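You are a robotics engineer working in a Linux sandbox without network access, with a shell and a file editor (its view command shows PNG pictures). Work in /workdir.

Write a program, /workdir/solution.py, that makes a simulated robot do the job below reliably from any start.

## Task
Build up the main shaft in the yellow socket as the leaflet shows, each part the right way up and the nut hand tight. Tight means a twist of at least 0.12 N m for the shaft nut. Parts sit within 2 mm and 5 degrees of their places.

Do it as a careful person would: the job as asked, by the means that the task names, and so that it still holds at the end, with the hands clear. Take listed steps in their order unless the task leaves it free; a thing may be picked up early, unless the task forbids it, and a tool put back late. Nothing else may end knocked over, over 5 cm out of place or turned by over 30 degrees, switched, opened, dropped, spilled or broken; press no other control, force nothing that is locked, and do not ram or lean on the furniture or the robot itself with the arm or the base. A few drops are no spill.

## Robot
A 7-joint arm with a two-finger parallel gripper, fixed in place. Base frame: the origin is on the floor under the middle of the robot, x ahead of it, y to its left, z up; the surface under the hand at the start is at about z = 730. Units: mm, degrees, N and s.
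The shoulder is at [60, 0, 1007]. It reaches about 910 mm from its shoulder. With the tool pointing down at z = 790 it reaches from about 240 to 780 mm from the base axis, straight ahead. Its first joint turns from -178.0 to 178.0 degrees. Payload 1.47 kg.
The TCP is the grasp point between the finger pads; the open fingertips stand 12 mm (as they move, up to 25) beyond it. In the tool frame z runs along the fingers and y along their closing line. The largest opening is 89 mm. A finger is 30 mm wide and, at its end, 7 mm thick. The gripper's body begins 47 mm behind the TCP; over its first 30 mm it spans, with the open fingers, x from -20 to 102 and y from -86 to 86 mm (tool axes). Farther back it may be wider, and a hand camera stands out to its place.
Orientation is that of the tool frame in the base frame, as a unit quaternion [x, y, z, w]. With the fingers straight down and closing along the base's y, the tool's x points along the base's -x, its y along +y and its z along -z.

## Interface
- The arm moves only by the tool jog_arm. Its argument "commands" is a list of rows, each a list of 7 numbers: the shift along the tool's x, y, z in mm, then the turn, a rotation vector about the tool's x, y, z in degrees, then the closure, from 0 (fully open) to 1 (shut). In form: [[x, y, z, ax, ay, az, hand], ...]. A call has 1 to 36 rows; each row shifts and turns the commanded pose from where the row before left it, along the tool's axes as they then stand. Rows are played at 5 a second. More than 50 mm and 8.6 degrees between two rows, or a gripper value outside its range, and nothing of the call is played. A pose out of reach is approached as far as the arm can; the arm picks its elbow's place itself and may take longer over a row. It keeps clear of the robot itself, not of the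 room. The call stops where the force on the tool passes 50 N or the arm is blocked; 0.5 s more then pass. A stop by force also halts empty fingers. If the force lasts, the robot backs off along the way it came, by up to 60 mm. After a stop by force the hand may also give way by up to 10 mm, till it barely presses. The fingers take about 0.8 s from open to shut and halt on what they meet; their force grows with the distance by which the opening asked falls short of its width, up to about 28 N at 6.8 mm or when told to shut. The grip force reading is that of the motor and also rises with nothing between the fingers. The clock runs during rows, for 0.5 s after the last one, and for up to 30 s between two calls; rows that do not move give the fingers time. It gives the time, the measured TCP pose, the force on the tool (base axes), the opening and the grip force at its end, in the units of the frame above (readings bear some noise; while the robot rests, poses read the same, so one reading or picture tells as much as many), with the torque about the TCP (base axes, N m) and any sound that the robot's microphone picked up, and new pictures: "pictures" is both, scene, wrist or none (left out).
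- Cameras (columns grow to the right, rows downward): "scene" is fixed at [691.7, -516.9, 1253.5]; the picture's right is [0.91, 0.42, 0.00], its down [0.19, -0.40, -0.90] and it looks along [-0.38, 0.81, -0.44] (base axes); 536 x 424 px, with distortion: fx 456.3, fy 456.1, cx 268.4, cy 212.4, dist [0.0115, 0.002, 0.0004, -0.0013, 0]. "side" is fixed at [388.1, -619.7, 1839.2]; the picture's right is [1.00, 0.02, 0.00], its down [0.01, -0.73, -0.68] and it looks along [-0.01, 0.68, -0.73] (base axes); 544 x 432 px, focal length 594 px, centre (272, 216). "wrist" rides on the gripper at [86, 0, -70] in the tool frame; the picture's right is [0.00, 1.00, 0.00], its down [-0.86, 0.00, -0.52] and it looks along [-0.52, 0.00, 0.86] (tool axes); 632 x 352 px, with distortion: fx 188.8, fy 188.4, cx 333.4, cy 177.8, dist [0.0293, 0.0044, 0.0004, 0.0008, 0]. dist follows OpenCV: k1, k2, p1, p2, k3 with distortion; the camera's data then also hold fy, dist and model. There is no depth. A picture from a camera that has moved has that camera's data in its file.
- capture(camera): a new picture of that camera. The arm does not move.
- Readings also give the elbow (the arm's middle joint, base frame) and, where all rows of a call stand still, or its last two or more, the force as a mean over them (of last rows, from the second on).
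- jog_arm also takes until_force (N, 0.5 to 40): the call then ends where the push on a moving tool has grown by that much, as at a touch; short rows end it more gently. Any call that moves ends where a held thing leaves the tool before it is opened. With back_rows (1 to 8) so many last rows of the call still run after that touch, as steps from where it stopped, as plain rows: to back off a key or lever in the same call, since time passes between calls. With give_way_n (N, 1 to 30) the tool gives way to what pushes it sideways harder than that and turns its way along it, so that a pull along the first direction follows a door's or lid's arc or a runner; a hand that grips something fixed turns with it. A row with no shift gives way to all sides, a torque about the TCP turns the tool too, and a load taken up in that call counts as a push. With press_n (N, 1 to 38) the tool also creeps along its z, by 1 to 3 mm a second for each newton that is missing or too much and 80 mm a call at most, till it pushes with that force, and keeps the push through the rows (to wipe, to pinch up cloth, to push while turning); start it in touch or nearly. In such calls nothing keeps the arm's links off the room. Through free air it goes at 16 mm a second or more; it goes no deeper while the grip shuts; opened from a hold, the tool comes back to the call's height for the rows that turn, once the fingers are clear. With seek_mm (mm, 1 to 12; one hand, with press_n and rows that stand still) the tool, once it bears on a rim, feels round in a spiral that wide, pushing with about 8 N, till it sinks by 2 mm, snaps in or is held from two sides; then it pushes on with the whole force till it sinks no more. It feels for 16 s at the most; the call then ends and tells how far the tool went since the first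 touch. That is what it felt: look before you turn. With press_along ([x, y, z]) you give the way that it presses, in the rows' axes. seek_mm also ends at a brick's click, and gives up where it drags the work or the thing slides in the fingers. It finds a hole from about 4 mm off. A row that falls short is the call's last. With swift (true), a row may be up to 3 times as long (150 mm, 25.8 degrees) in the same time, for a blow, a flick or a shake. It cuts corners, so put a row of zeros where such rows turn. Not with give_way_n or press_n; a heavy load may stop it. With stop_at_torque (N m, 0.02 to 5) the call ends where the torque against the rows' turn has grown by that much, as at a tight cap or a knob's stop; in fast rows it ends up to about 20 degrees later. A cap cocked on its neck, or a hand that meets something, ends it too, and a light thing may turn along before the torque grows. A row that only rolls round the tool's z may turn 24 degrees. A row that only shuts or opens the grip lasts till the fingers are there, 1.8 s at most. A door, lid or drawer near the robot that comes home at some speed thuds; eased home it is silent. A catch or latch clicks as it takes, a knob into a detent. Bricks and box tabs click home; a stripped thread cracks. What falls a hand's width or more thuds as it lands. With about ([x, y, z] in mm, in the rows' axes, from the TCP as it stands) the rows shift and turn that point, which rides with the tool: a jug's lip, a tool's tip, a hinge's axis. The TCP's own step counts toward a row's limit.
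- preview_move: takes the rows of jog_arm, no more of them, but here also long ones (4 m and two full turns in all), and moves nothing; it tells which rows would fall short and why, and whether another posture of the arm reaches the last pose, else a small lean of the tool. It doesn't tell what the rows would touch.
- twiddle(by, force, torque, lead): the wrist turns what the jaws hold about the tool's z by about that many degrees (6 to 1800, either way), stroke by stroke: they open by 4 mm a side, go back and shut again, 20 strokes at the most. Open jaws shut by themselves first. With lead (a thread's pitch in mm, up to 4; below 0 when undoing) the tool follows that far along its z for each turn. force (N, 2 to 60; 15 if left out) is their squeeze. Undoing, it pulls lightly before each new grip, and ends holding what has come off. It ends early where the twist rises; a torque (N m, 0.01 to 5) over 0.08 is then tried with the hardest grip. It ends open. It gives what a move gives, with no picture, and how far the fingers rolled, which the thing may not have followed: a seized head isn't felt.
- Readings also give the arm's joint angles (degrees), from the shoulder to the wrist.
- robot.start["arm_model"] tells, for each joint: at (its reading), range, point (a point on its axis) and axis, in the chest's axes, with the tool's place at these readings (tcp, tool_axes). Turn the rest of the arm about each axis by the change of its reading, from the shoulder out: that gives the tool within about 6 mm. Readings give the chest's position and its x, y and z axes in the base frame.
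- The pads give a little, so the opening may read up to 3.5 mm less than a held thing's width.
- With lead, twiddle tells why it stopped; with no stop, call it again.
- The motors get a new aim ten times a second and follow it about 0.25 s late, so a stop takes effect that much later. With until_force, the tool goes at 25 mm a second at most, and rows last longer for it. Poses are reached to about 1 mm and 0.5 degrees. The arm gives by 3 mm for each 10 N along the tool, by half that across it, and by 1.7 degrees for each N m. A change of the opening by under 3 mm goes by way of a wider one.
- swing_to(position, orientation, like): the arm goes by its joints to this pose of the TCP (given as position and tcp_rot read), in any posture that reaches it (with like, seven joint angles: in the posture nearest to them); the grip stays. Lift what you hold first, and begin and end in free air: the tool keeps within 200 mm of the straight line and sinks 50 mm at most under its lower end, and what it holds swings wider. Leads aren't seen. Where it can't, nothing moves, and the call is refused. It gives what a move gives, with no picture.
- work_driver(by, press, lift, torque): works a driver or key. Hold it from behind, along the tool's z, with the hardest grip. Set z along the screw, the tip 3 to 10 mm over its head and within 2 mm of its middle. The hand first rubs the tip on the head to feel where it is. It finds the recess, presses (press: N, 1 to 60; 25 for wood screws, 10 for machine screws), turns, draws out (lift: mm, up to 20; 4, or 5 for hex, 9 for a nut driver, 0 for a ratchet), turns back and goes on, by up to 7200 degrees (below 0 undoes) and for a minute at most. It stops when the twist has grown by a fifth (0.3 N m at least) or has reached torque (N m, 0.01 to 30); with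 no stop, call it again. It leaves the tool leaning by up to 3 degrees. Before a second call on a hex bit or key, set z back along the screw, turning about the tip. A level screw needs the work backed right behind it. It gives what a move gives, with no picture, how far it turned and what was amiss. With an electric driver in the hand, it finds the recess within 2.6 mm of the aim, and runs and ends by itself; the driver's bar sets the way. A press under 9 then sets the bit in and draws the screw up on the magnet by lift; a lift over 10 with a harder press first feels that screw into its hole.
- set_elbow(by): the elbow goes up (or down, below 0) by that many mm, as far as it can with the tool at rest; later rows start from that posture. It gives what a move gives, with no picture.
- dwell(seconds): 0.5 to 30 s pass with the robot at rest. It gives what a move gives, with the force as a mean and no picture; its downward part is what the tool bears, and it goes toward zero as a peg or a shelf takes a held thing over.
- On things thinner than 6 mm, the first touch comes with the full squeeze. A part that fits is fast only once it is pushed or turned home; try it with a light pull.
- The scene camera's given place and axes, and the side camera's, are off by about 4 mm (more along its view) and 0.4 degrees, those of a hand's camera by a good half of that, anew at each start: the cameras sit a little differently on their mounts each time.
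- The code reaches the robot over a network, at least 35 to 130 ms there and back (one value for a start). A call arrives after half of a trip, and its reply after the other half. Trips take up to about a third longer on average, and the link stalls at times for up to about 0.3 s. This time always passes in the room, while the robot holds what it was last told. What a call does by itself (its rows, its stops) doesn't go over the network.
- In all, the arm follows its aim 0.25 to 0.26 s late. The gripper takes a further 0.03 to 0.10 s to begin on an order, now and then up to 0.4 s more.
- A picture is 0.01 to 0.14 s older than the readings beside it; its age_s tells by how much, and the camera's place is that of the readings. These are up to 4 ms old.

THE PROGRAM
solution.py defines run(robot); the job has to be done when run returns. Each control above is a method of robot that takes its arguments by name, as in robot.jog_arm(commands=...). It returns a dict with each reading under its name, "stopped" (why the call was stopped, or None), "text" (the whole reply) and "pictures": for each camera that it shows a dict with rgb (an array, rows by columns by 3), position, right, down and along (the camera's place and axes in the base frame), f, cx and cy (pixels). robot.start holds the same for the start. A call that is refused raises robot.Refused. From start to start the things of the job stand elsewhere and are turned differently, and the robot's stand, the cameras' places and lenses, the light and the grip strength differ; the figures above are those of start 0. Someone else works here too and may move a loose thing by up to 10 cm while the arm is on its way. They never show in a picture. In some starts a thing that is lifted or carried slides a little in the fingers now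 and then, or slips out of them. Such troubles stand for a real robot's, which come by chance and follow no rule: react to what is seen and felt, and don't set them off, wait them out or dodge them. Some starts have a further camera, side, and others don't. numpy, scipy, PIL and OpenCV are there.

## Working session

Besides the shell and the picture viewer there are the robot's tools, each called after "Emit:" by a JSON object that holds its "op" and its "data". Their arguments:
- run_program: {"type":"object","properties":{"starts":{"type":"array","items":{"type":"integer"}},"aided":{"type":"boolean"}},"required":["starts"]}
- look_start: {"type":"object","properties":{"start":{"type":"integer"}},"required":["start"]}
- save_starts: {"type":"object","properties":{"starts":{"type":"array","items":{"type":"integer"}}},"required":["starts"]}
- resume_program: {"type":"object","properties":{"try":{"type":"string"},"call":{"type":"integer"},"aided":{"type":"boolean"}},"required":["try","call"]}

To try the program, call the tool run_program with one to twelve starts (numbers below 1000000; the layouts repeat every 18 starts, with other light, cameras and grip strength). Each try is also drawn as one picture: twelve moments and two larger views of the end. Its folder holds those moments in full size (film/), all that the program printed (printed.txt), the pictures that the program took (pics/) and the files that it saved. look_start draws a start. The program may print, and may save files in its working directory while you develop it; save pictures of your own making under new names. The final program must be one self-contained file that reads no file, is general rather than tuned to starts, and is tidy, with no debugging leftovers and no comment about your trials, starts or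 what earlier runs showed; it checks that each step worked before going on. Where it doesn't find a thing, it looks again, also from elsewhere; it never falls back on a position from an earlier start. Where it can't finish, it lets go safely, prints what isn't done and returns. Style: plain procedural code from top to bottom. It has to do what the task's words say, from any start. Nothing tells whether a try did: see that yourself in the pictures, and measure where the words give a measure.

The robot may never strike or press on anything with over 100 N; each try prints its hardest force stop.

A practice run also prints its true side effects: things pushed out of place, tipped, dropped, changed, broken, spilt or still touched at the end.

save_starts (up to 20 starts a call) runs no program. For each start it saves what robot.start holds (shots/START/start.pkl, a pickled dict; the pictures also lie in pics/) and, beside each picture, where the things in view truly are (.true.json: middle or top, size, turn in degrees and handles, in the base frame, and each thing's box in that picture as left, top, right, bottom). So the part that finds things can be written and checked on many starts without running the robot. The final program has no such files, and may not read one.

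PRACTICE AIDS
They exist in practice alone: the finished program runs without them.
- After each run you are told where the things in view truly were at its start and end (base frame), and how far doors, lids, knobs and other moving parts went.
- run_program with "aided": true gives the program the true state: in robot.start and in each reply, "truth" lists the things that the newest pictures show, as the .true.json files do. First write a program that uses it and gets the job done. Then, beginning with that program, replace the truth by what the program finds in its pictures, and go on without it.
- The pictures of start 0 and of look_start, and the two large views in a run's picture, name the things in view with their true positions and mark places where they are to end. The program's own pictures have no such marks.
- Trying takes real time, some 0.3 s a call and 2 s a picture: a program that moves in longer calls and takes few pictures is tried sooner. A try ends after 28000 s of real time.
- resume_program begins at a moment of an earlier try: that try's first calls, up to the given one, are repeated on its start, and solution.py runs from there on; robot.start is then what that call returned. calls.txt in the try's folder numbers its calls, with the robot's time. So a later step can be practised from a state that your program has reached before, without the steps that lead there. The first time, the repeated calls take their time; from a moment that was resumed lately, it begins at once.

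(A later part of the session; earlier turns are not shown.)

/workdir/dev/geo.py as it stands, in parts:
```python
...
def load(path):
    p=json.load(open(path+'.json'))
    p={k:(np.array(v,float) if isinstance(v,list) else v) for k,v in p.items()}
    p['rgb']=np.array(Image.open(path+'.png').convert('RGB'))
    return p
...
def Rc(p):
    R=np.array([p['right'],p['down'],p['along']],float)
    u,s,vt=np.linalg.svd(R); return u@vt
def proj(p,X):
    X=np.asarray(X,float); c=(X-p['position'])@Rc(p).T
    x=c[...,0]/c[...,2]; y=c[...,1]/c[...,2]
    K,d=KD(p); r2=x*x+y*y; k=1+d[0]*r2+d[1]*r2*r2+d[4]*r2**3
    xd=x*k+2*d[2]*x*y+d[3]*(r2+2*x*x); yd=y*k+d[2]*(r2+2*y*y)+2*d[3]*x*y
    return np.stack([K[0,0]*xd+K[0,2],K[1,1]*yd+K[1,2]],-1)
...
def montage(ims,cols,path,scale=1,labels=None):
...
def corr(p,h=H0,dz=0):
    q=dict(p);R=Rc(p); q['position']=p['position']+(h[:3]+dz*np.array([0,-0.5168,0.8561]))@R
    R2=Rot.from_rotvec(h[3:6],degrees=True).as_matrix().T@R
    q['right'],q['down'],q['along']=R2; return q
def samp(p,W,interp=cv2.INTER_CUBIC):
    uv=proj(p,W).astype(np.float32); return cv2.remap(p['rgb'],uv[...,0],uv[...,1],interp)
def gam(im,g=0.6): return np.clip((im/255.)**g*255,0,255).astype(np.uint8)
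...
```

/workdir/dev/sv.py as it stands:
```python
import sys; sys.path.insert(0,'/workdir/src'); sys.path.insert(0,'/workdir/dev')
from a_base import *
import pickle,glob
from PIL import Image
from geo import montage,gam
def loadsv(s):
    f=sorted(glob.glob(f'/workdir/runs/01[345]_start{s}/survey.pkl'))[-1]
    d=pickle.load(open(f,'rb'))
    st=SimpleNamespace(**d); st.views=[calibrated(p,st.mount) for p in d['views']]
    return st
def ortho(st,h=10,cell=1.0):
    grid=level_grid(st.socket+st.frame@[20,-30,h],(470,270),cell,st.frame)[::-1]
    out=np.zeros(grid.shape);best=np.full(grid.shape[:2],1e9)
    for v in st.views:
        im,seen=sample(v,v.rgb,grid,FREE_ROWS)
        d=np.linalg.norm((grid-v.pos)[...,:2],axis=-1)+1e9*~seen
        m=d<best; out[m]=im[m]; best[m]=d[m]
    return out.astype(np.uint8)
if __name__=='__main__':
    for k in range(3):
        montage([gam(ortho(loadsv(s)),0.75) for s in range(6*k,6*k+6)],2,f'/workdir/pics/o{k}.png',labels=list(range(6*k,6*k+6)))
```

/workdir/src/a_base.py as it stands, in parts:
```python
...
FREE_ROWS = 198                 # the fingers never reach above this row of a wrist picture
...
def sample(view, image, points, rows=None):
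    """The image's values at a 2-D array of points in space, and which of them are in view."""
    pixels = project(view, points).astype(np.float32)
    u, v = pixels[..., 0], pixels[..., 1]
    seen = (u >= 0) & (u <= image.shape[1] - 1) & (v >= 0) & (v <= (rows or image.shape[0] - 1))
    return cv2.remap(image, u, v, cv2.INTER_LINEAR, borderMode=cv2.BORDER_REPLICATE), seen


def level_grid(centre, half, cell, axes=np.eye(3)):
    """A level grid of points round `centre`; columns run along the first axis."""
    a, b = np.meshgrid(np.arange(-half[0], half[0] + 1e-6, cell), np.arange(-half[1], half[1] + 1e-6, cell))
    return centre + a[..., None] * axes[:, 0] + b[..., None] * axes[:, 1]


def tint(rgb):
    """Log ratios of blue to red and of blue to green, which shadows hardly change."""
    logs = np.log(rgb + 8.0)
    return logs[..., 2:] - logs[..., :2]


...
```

View /workdir/pics/o1.png

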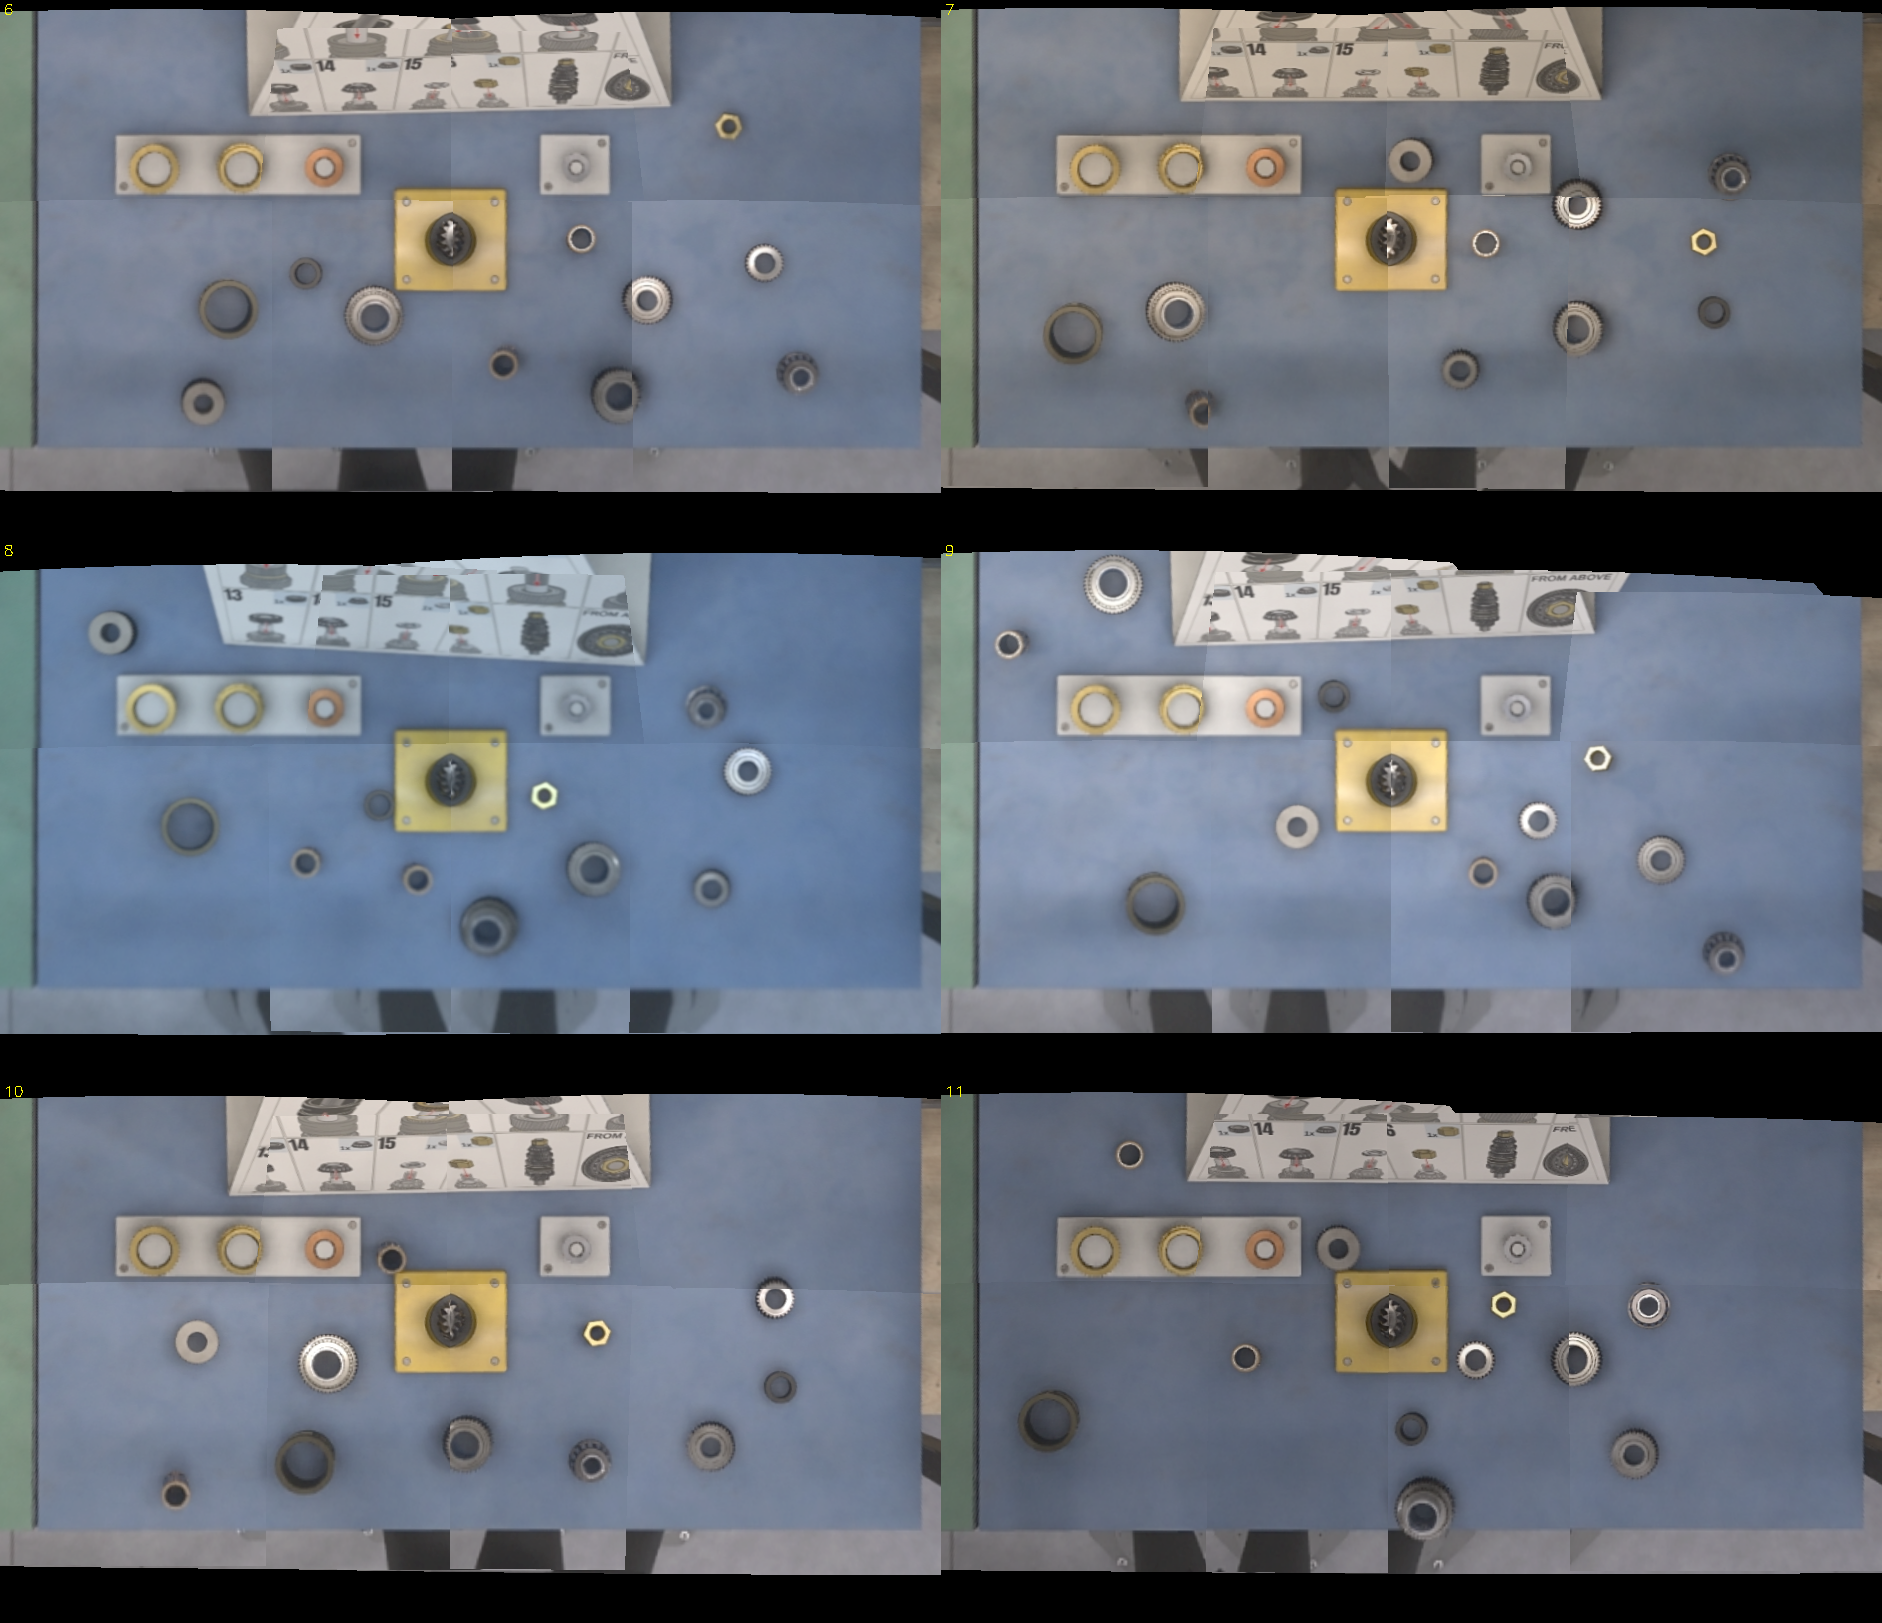

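View /workdir/pics/o2.png

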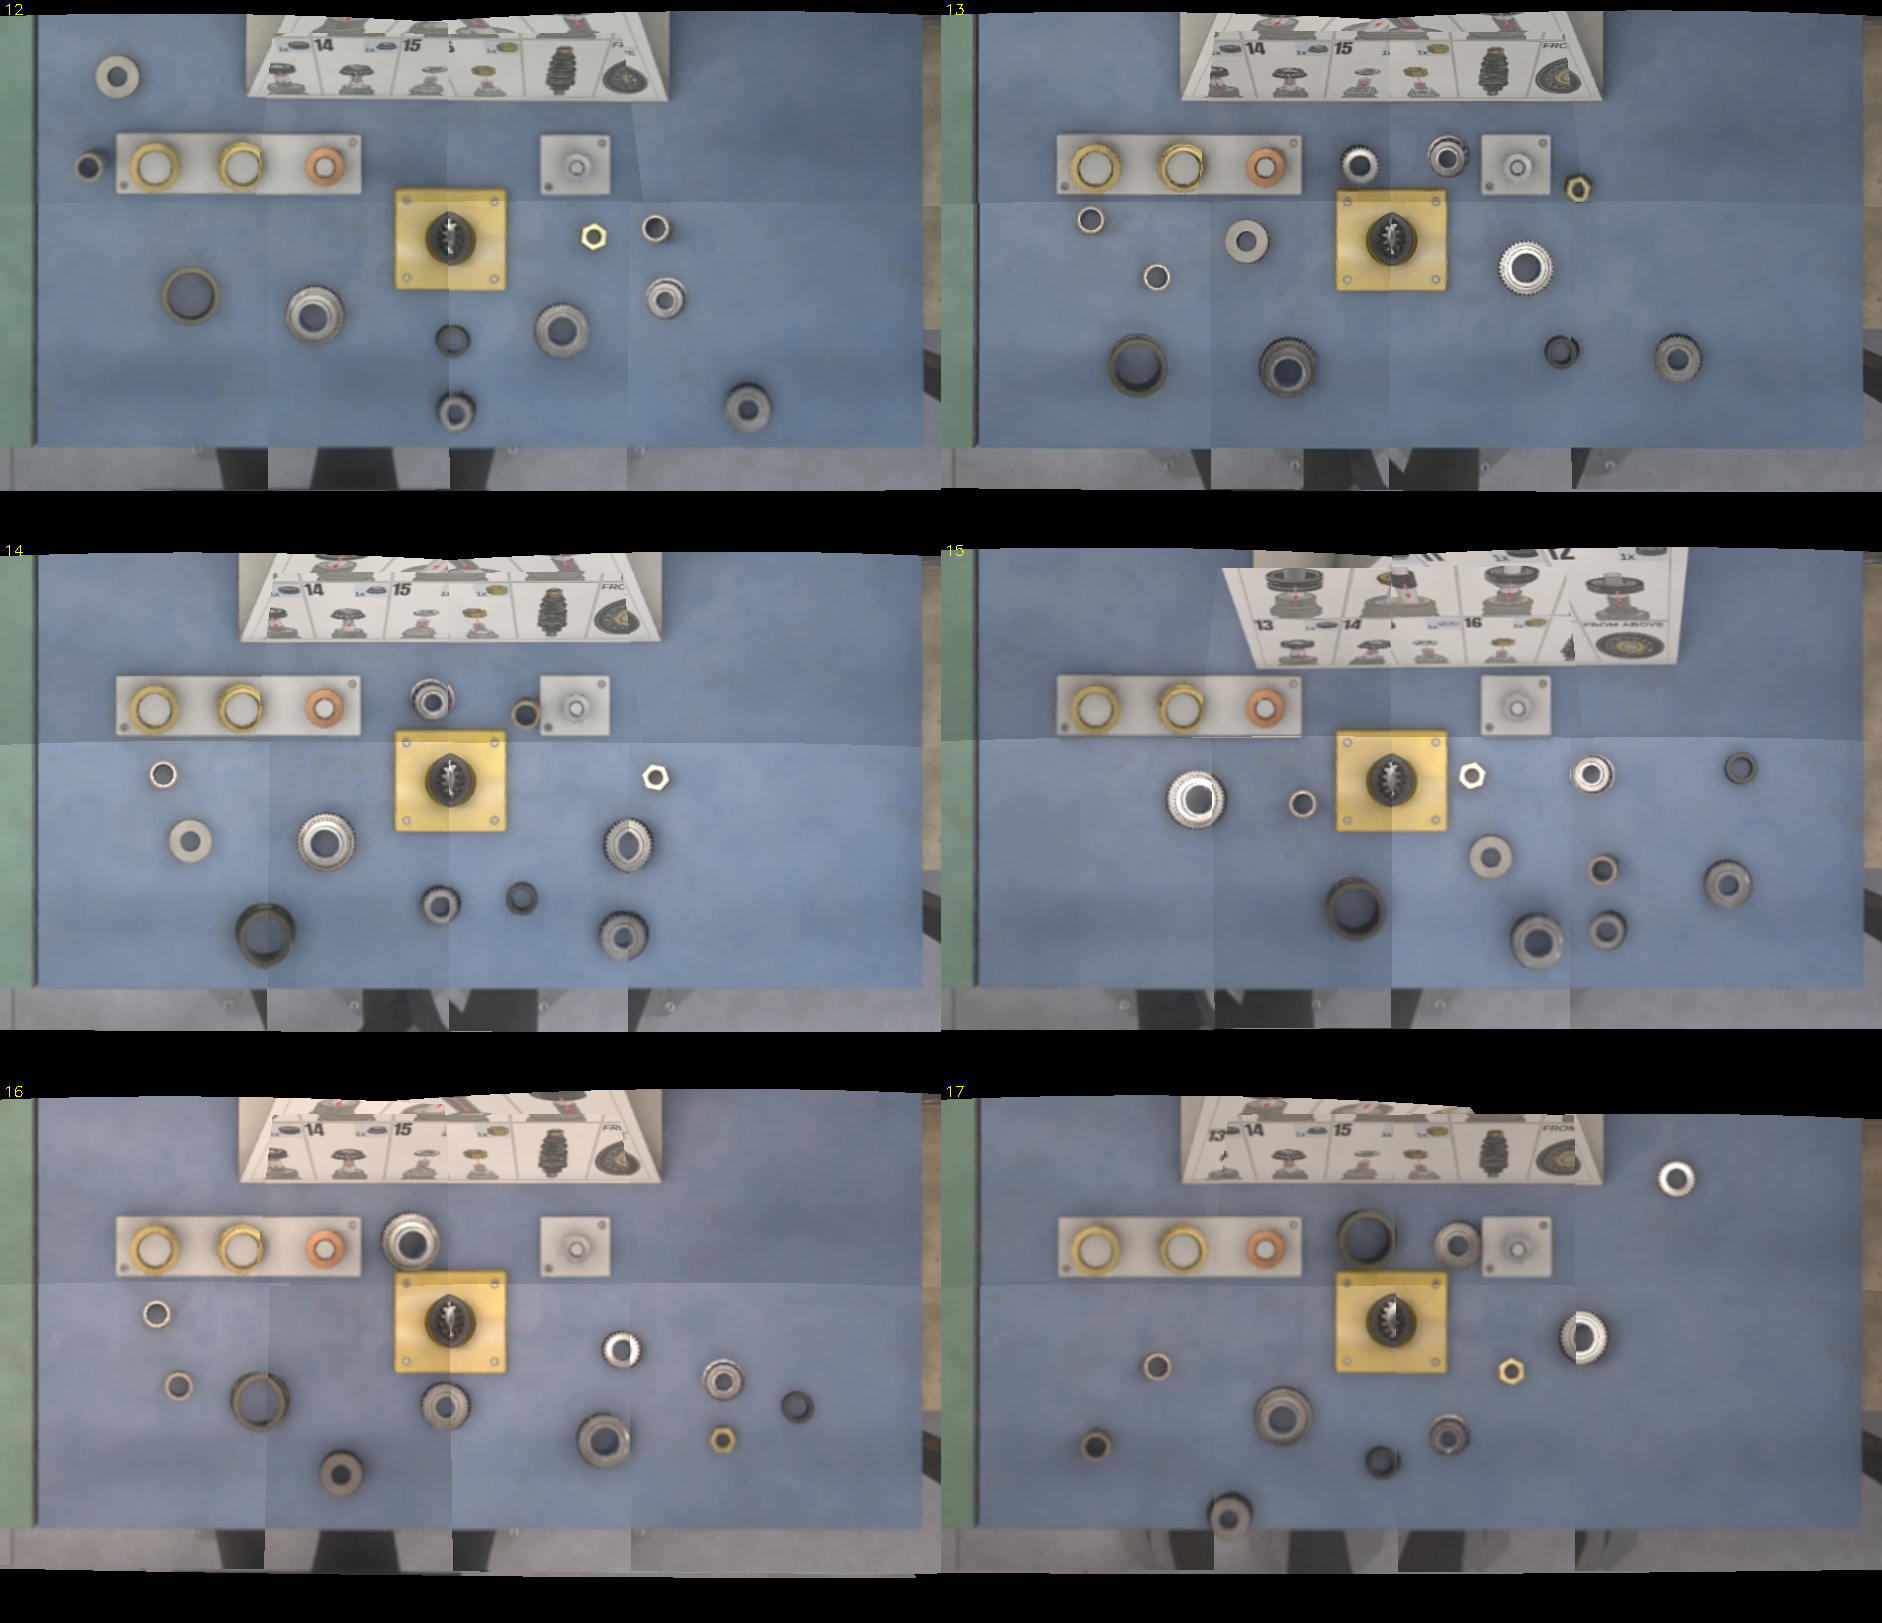

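```bash
cd /workdir/dev && python3 t5.py
```

```text
n2 [ 95.1 493.  754.3] [(20.25, 0.67), (26.25, 0.31)]
sleeve [144.7 441.4 752. ] [(44.75, 0.36)]
g4 [212.2 367.3 754. ] [(27.25, 0.66), (33.25, 0.33)]
g12 [231.1 233.5 743. ] [(20.25, 0.92), (28.25, 0.4), (30.75, 0.37), (36.75, 0.4), (39.25, 0.36), (43.75, 0.41)]
taper [309.3 418.9 744.7] [(17.25, 0.81), (21.25, 0.58), (24.75, 0.48), (33.75, 0.53)]
r1 [239.2 584.9 747.3] [(30.75, 0.62)]
r2 [298.3 524.5 748.8] [(30.75, 0.66)]
cu [358.9 464.7 747.8] [(17.25, 0.8), (20.75, 0.32), (37.75, 0.34)]
spacer [351.7 221.  743.1] [(31.25, 0.35)]
g10 [355.  132.9 754.1] [(27.25, 0.84), (35.25, 0.38), (37.25, 0.38), (41.75, 0.46), (44.25, 0.38), (47.75, 0.39)]
hub [476.4 253.8 745.2] [(19.75, 0.78), (41.75, 0.38)]
w [536.1 286.7 749.7] [(10.75, 0.71), (14.75, 0.59)]
nut [542.5 166.8 743.5] [(14.25, 0.93), (24.25, 0.54)]
g13 [611.9  29.9 743.3] [(20.75, 0.8), (33.75, 0.4), (37.25, 0.31)]
```

View /workdir/pics/a.png

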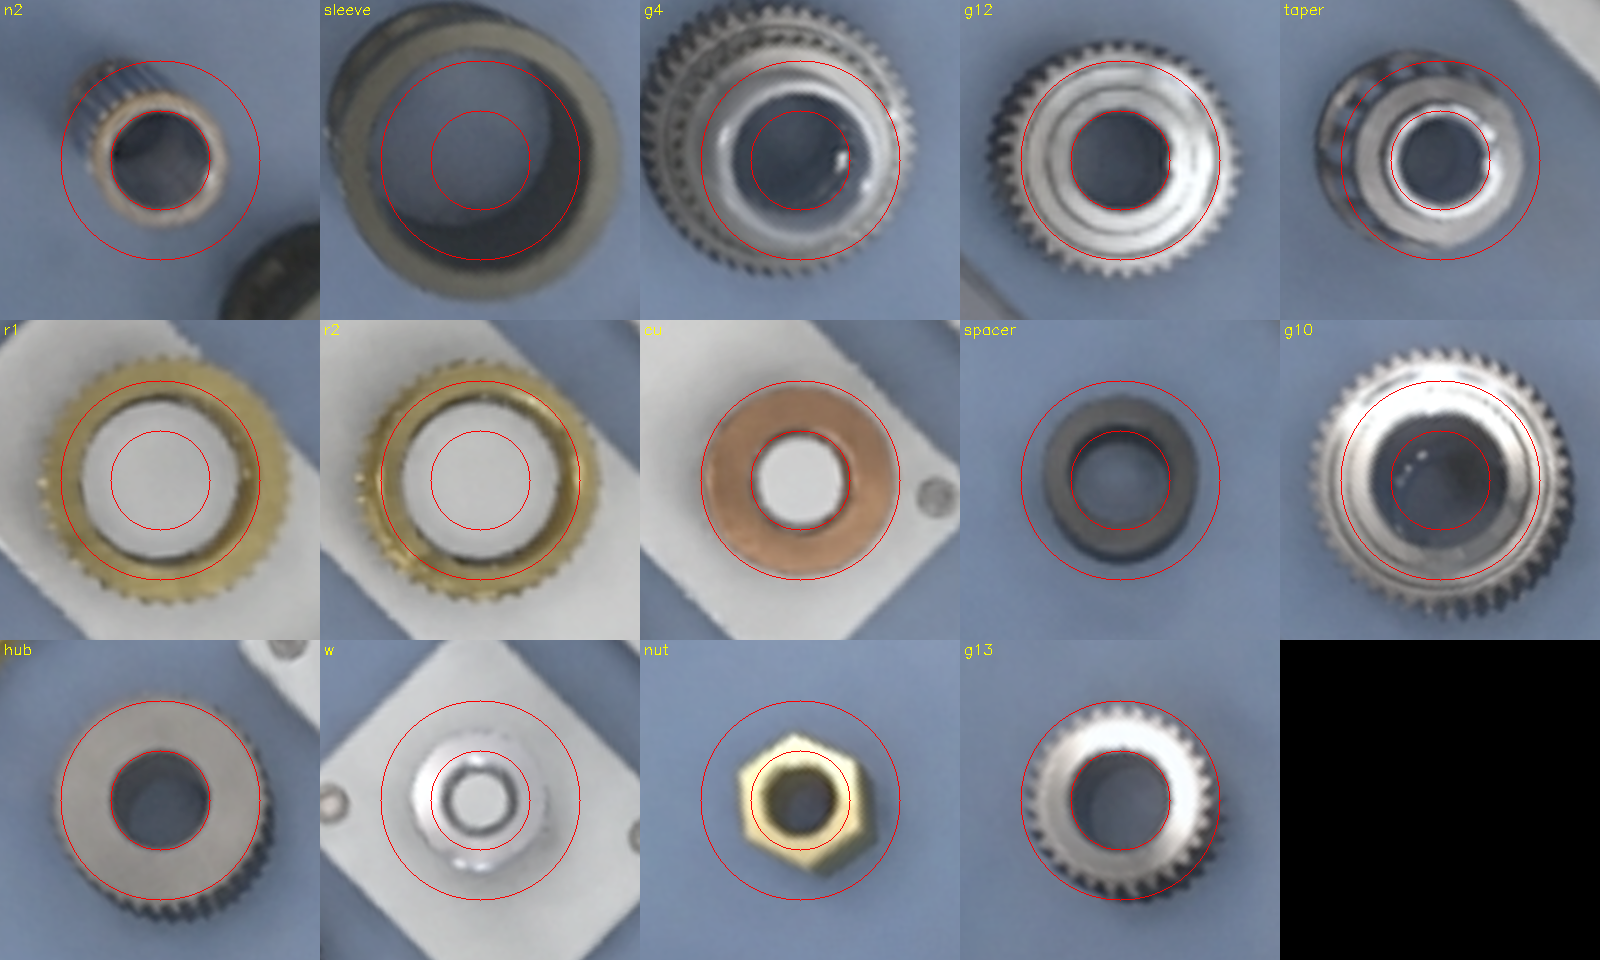

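```bash
cd /workdir/dev && cat > t7.py <<'EOF'
from sv import *
ims=[]
for s in (1,3,7,8,13,16):
    st=loadsv(s)
    grid=level_grid(st.socket+st.frame@[20,-30,10],(470,270),1.0,st.frame)[::-1]
    out=np.zeros(grid.shape[:2]);best=np.full(grid.shape[:2],1e9)
    for v in st.views:
        t=tint(cv2.GaussianBlur(v.rgb,(0,0),0.6))
        g=level_grid(st.socket+st.frame@[20,-40,0],(420,160),5.0,st.frame)
        val,seen=sample(v,t,g,FREE_ROWS)
        mat=np.median(val[seen],0)
        d=(mat-t)
        f=(d[...,0]*0.6+d[...,1]*0.8)
        im,seen=sample(v,f.astype(np.float32),grid,FREE_ROWS)
        dd=np.linalg.norm((grid-v.pos)[...,:2],axis=-1)+1e9*~seen
        m=dd<best; out[m]=im[m]; best[m]=dd[m]
    print(s,mat, out[197,540:560].mean().round(2), out[400:420,440:460].std().round(3))
    ims.append(cv2.applyColorMap(np.clip((out+0.1)/0.5*255,0,255).astype(np.uint8),cv2.COLORMAP_TURBO)[...,::-1])
montage(ims,2,'../pics/a.png')
EOF
python3 t7.py
```

```text
1 [0.3693756  0.20017506] 0.05 0.012
3 [0.2614509  0.18481885] 0.05 0.008
7 [0.16796848 0.102621  ] 0.12 0.009
8 [0.5516922  0.29283667] 0.04 0.011
13 [0.32789916 0.18203431] 0.05 0.01
16 [0.20115037 0.14112562] 0.06 0.009
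```

View /workdir/pics/a.png

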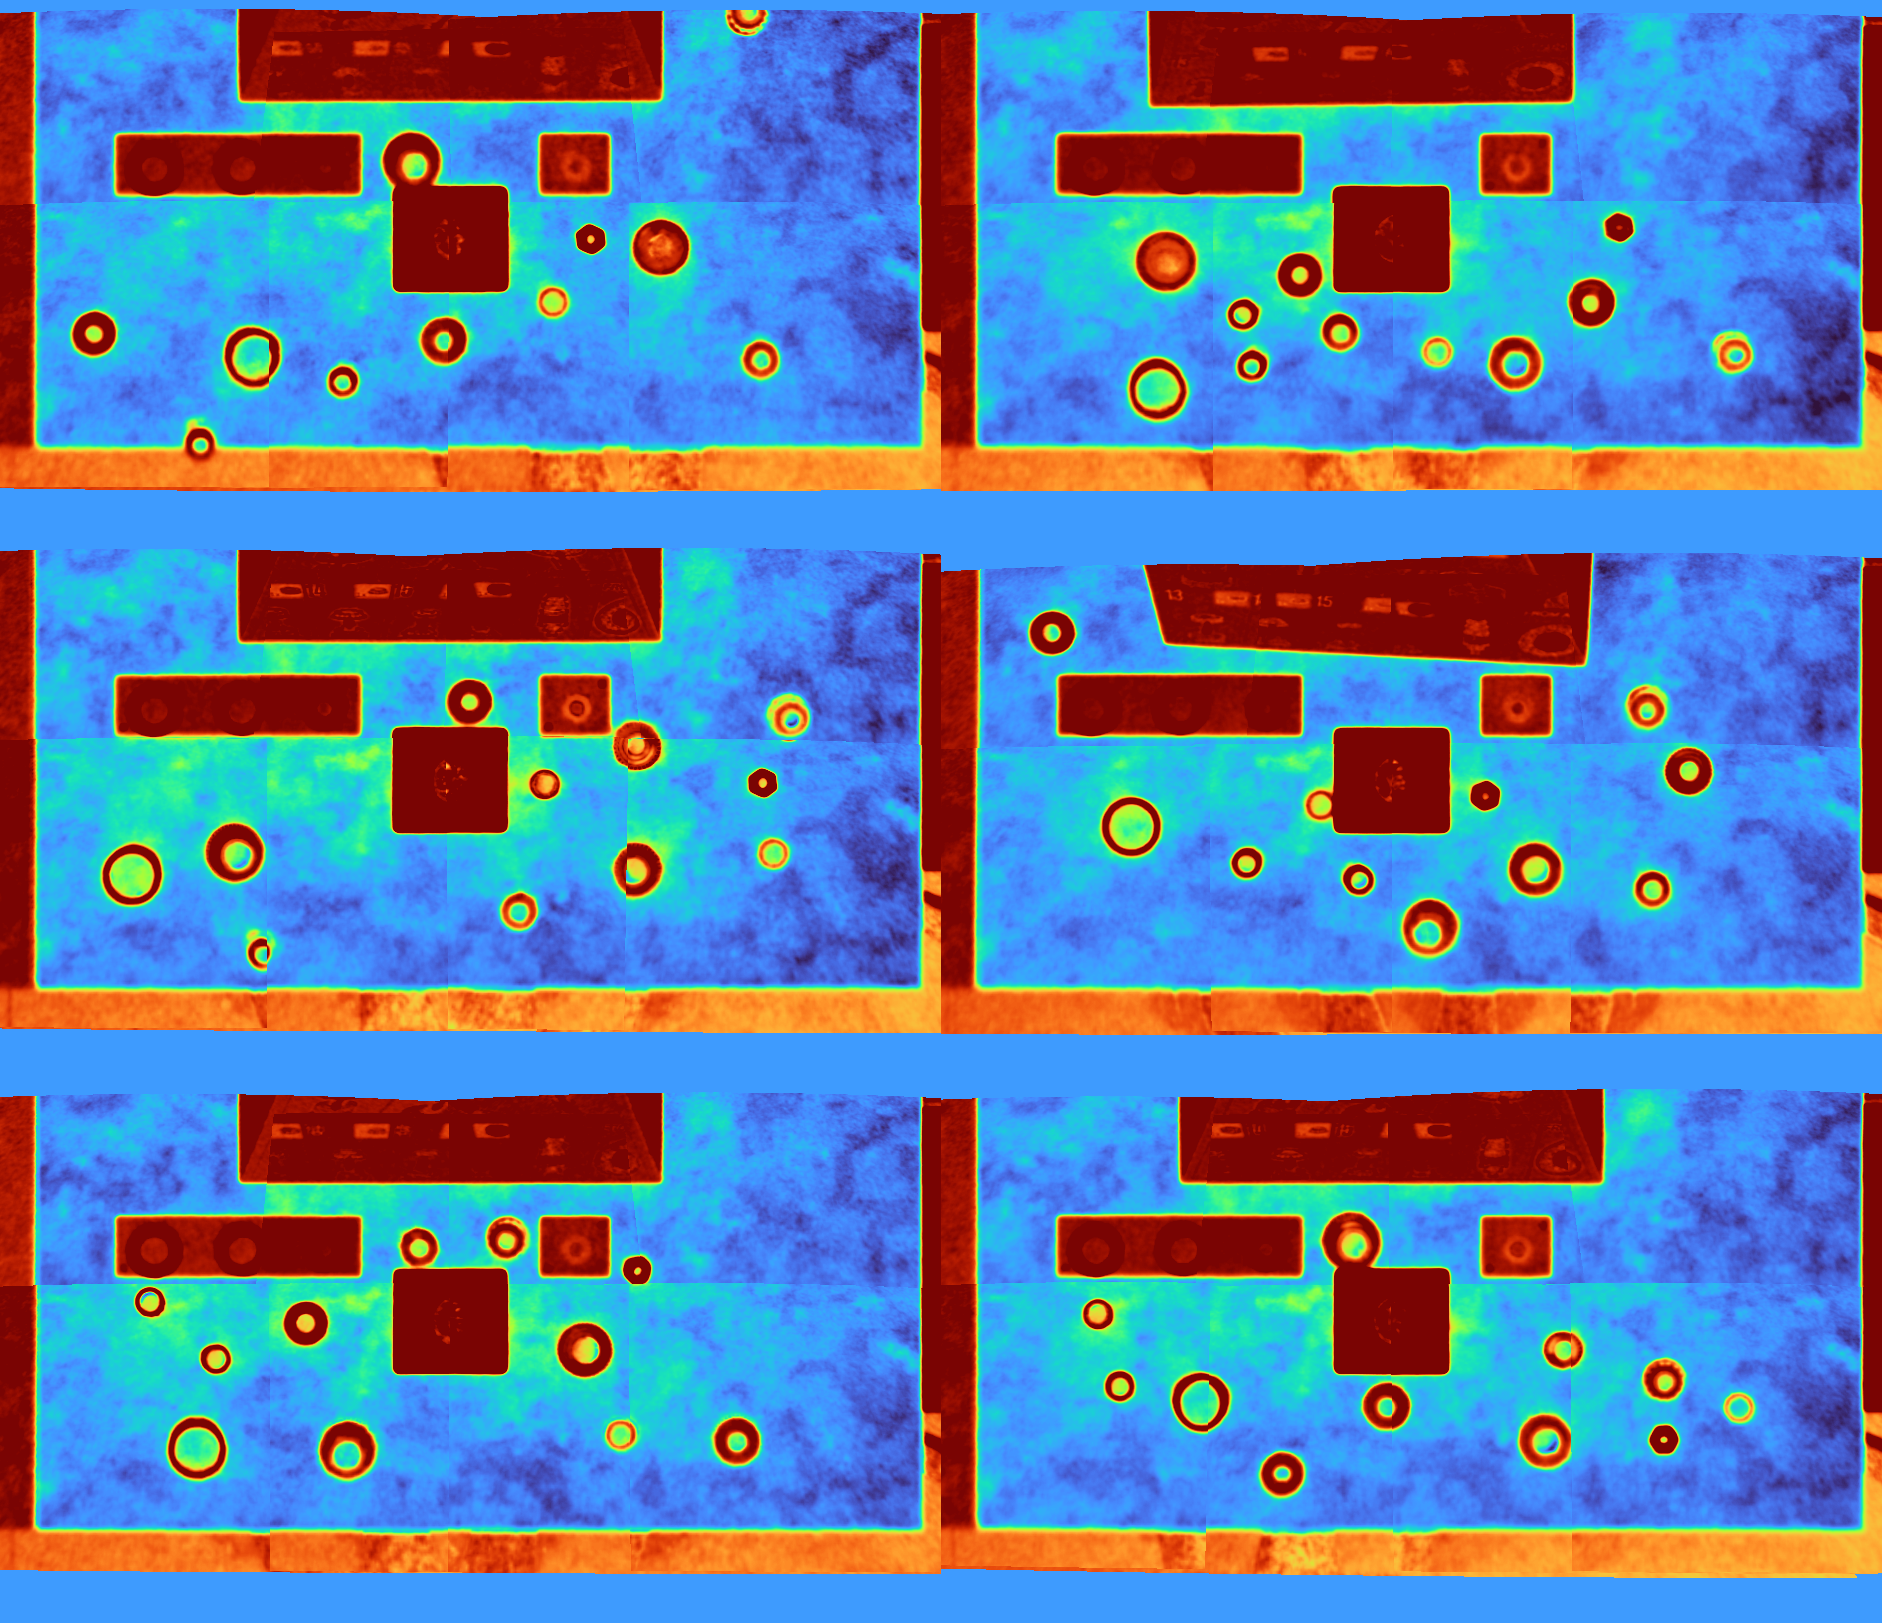

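```bash
cd /workdir/dev && ls ../runs/006_start0/pics | head -70 | tr '\n' ' '; echo; for r in 003 004 005 008 010 012; do echo $r $(ls ../runs/${r}_start0/pics/*.png | wc -l); done; cat > t8.py <<'EOF'
from geo import *
import glob
fs=sorted(glob.glob('../runs/00[3-6]_start0/pics/*wrist.png'))
V=[corr(load(f[:-4])) for f in fs]
L=dict(g4=(212.2,367.3),taper=(309.3,418.9),r1=(239.2,584.9),r2=(298.3,524.5),g10=(355,132.9),cu=(358.9,464.7),w=(536.1,286.7),sleeve=(144.7,441.4),spacer=(351.7,221),g12=(231.1,233.5))
ims=[];lab=[]
for n,c in L.items():
    C=np.array([*c,742.]);cand=[]
    for p in V:
        uv=proj(p,C);d=C-p['position'];D=np.linalg.norm(d)
        if not(30<uv[0]<600 and 20<uv[1]<335) or d@Rc(p)[2]<0: continue
        if uv[1]>175 and 170<uv[0]<500: continue
        s=np.hypot(d[0],d[1])/D
        dep=d@Rc(p)[2]
        cand.append((s*s/dep,s,p))
    cand.sort(key=lambda t:-t[0])
    for sc,s,p in cand[:2]:
        d=C-p['position'];d/=np.linalg.norm(d);e=np.cross(d,[0,0,1]);e/=np.linalg.norm(e);u=np.cross(e,d)
        g=np.arange(-36,36,0.2);X,Y=np.meshgrid(g,-g)
        ims.append(gam(samp(p,C+X[...,None]*e+Y[...,None]*u),0.7));lab.append(f'{n} {np.degrees(np.arcsin(s)):.0f}')
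montage(ims,5,'../pics/a.png',labels=lab)
EOF
python3 t8.py
```

```text
000_scene.json 000_scene.png 000_side.json 000_side.png 000_wrist.json 000_wrist.png 002_wrist.json 002_wrist.png 003_wrist.json 003_wrist.png 006_wrist.json 006_wrist.png 007_wrist.json 007_wrist.png 010_wrist.json 010_wrist.png 011_wrist.json 011_wrist.png 014_wrist.json 014_wrist.png 015_wrist.json 015_wrist.png 018_wrist.json 018_wrist.png 019_wrist.json 019_wrist.png 022_wrist.json 022_wrist.png 023_wrist.json 023_wrist.png 026_wrist.json 026_wrist.png 027_wrist.json 027_wrist.png 030_wrist.json 030_wrist.png 031_wrist.json 031_wrist.png 035_wrist.json 035_wrist.png 036_wrist.json 036_wrist.png 039_wrist.json 039_wrist.png 040_wrist.json 040_wrist.png 043_wrist.json 043_wrist.png 044_wrist.json 044_wrist.png 047_wrist.json 047_wrist.png 048_wrist.json 048_wrist.png 051_wrist.json 051_wrist.png 052_wrist.json 052_wrist.png 055_wrist.json 055_wrist.png 056_wrist.json 056_wrist.png 
003 4
004 16
005 21
008 33
010 49
012 11
```

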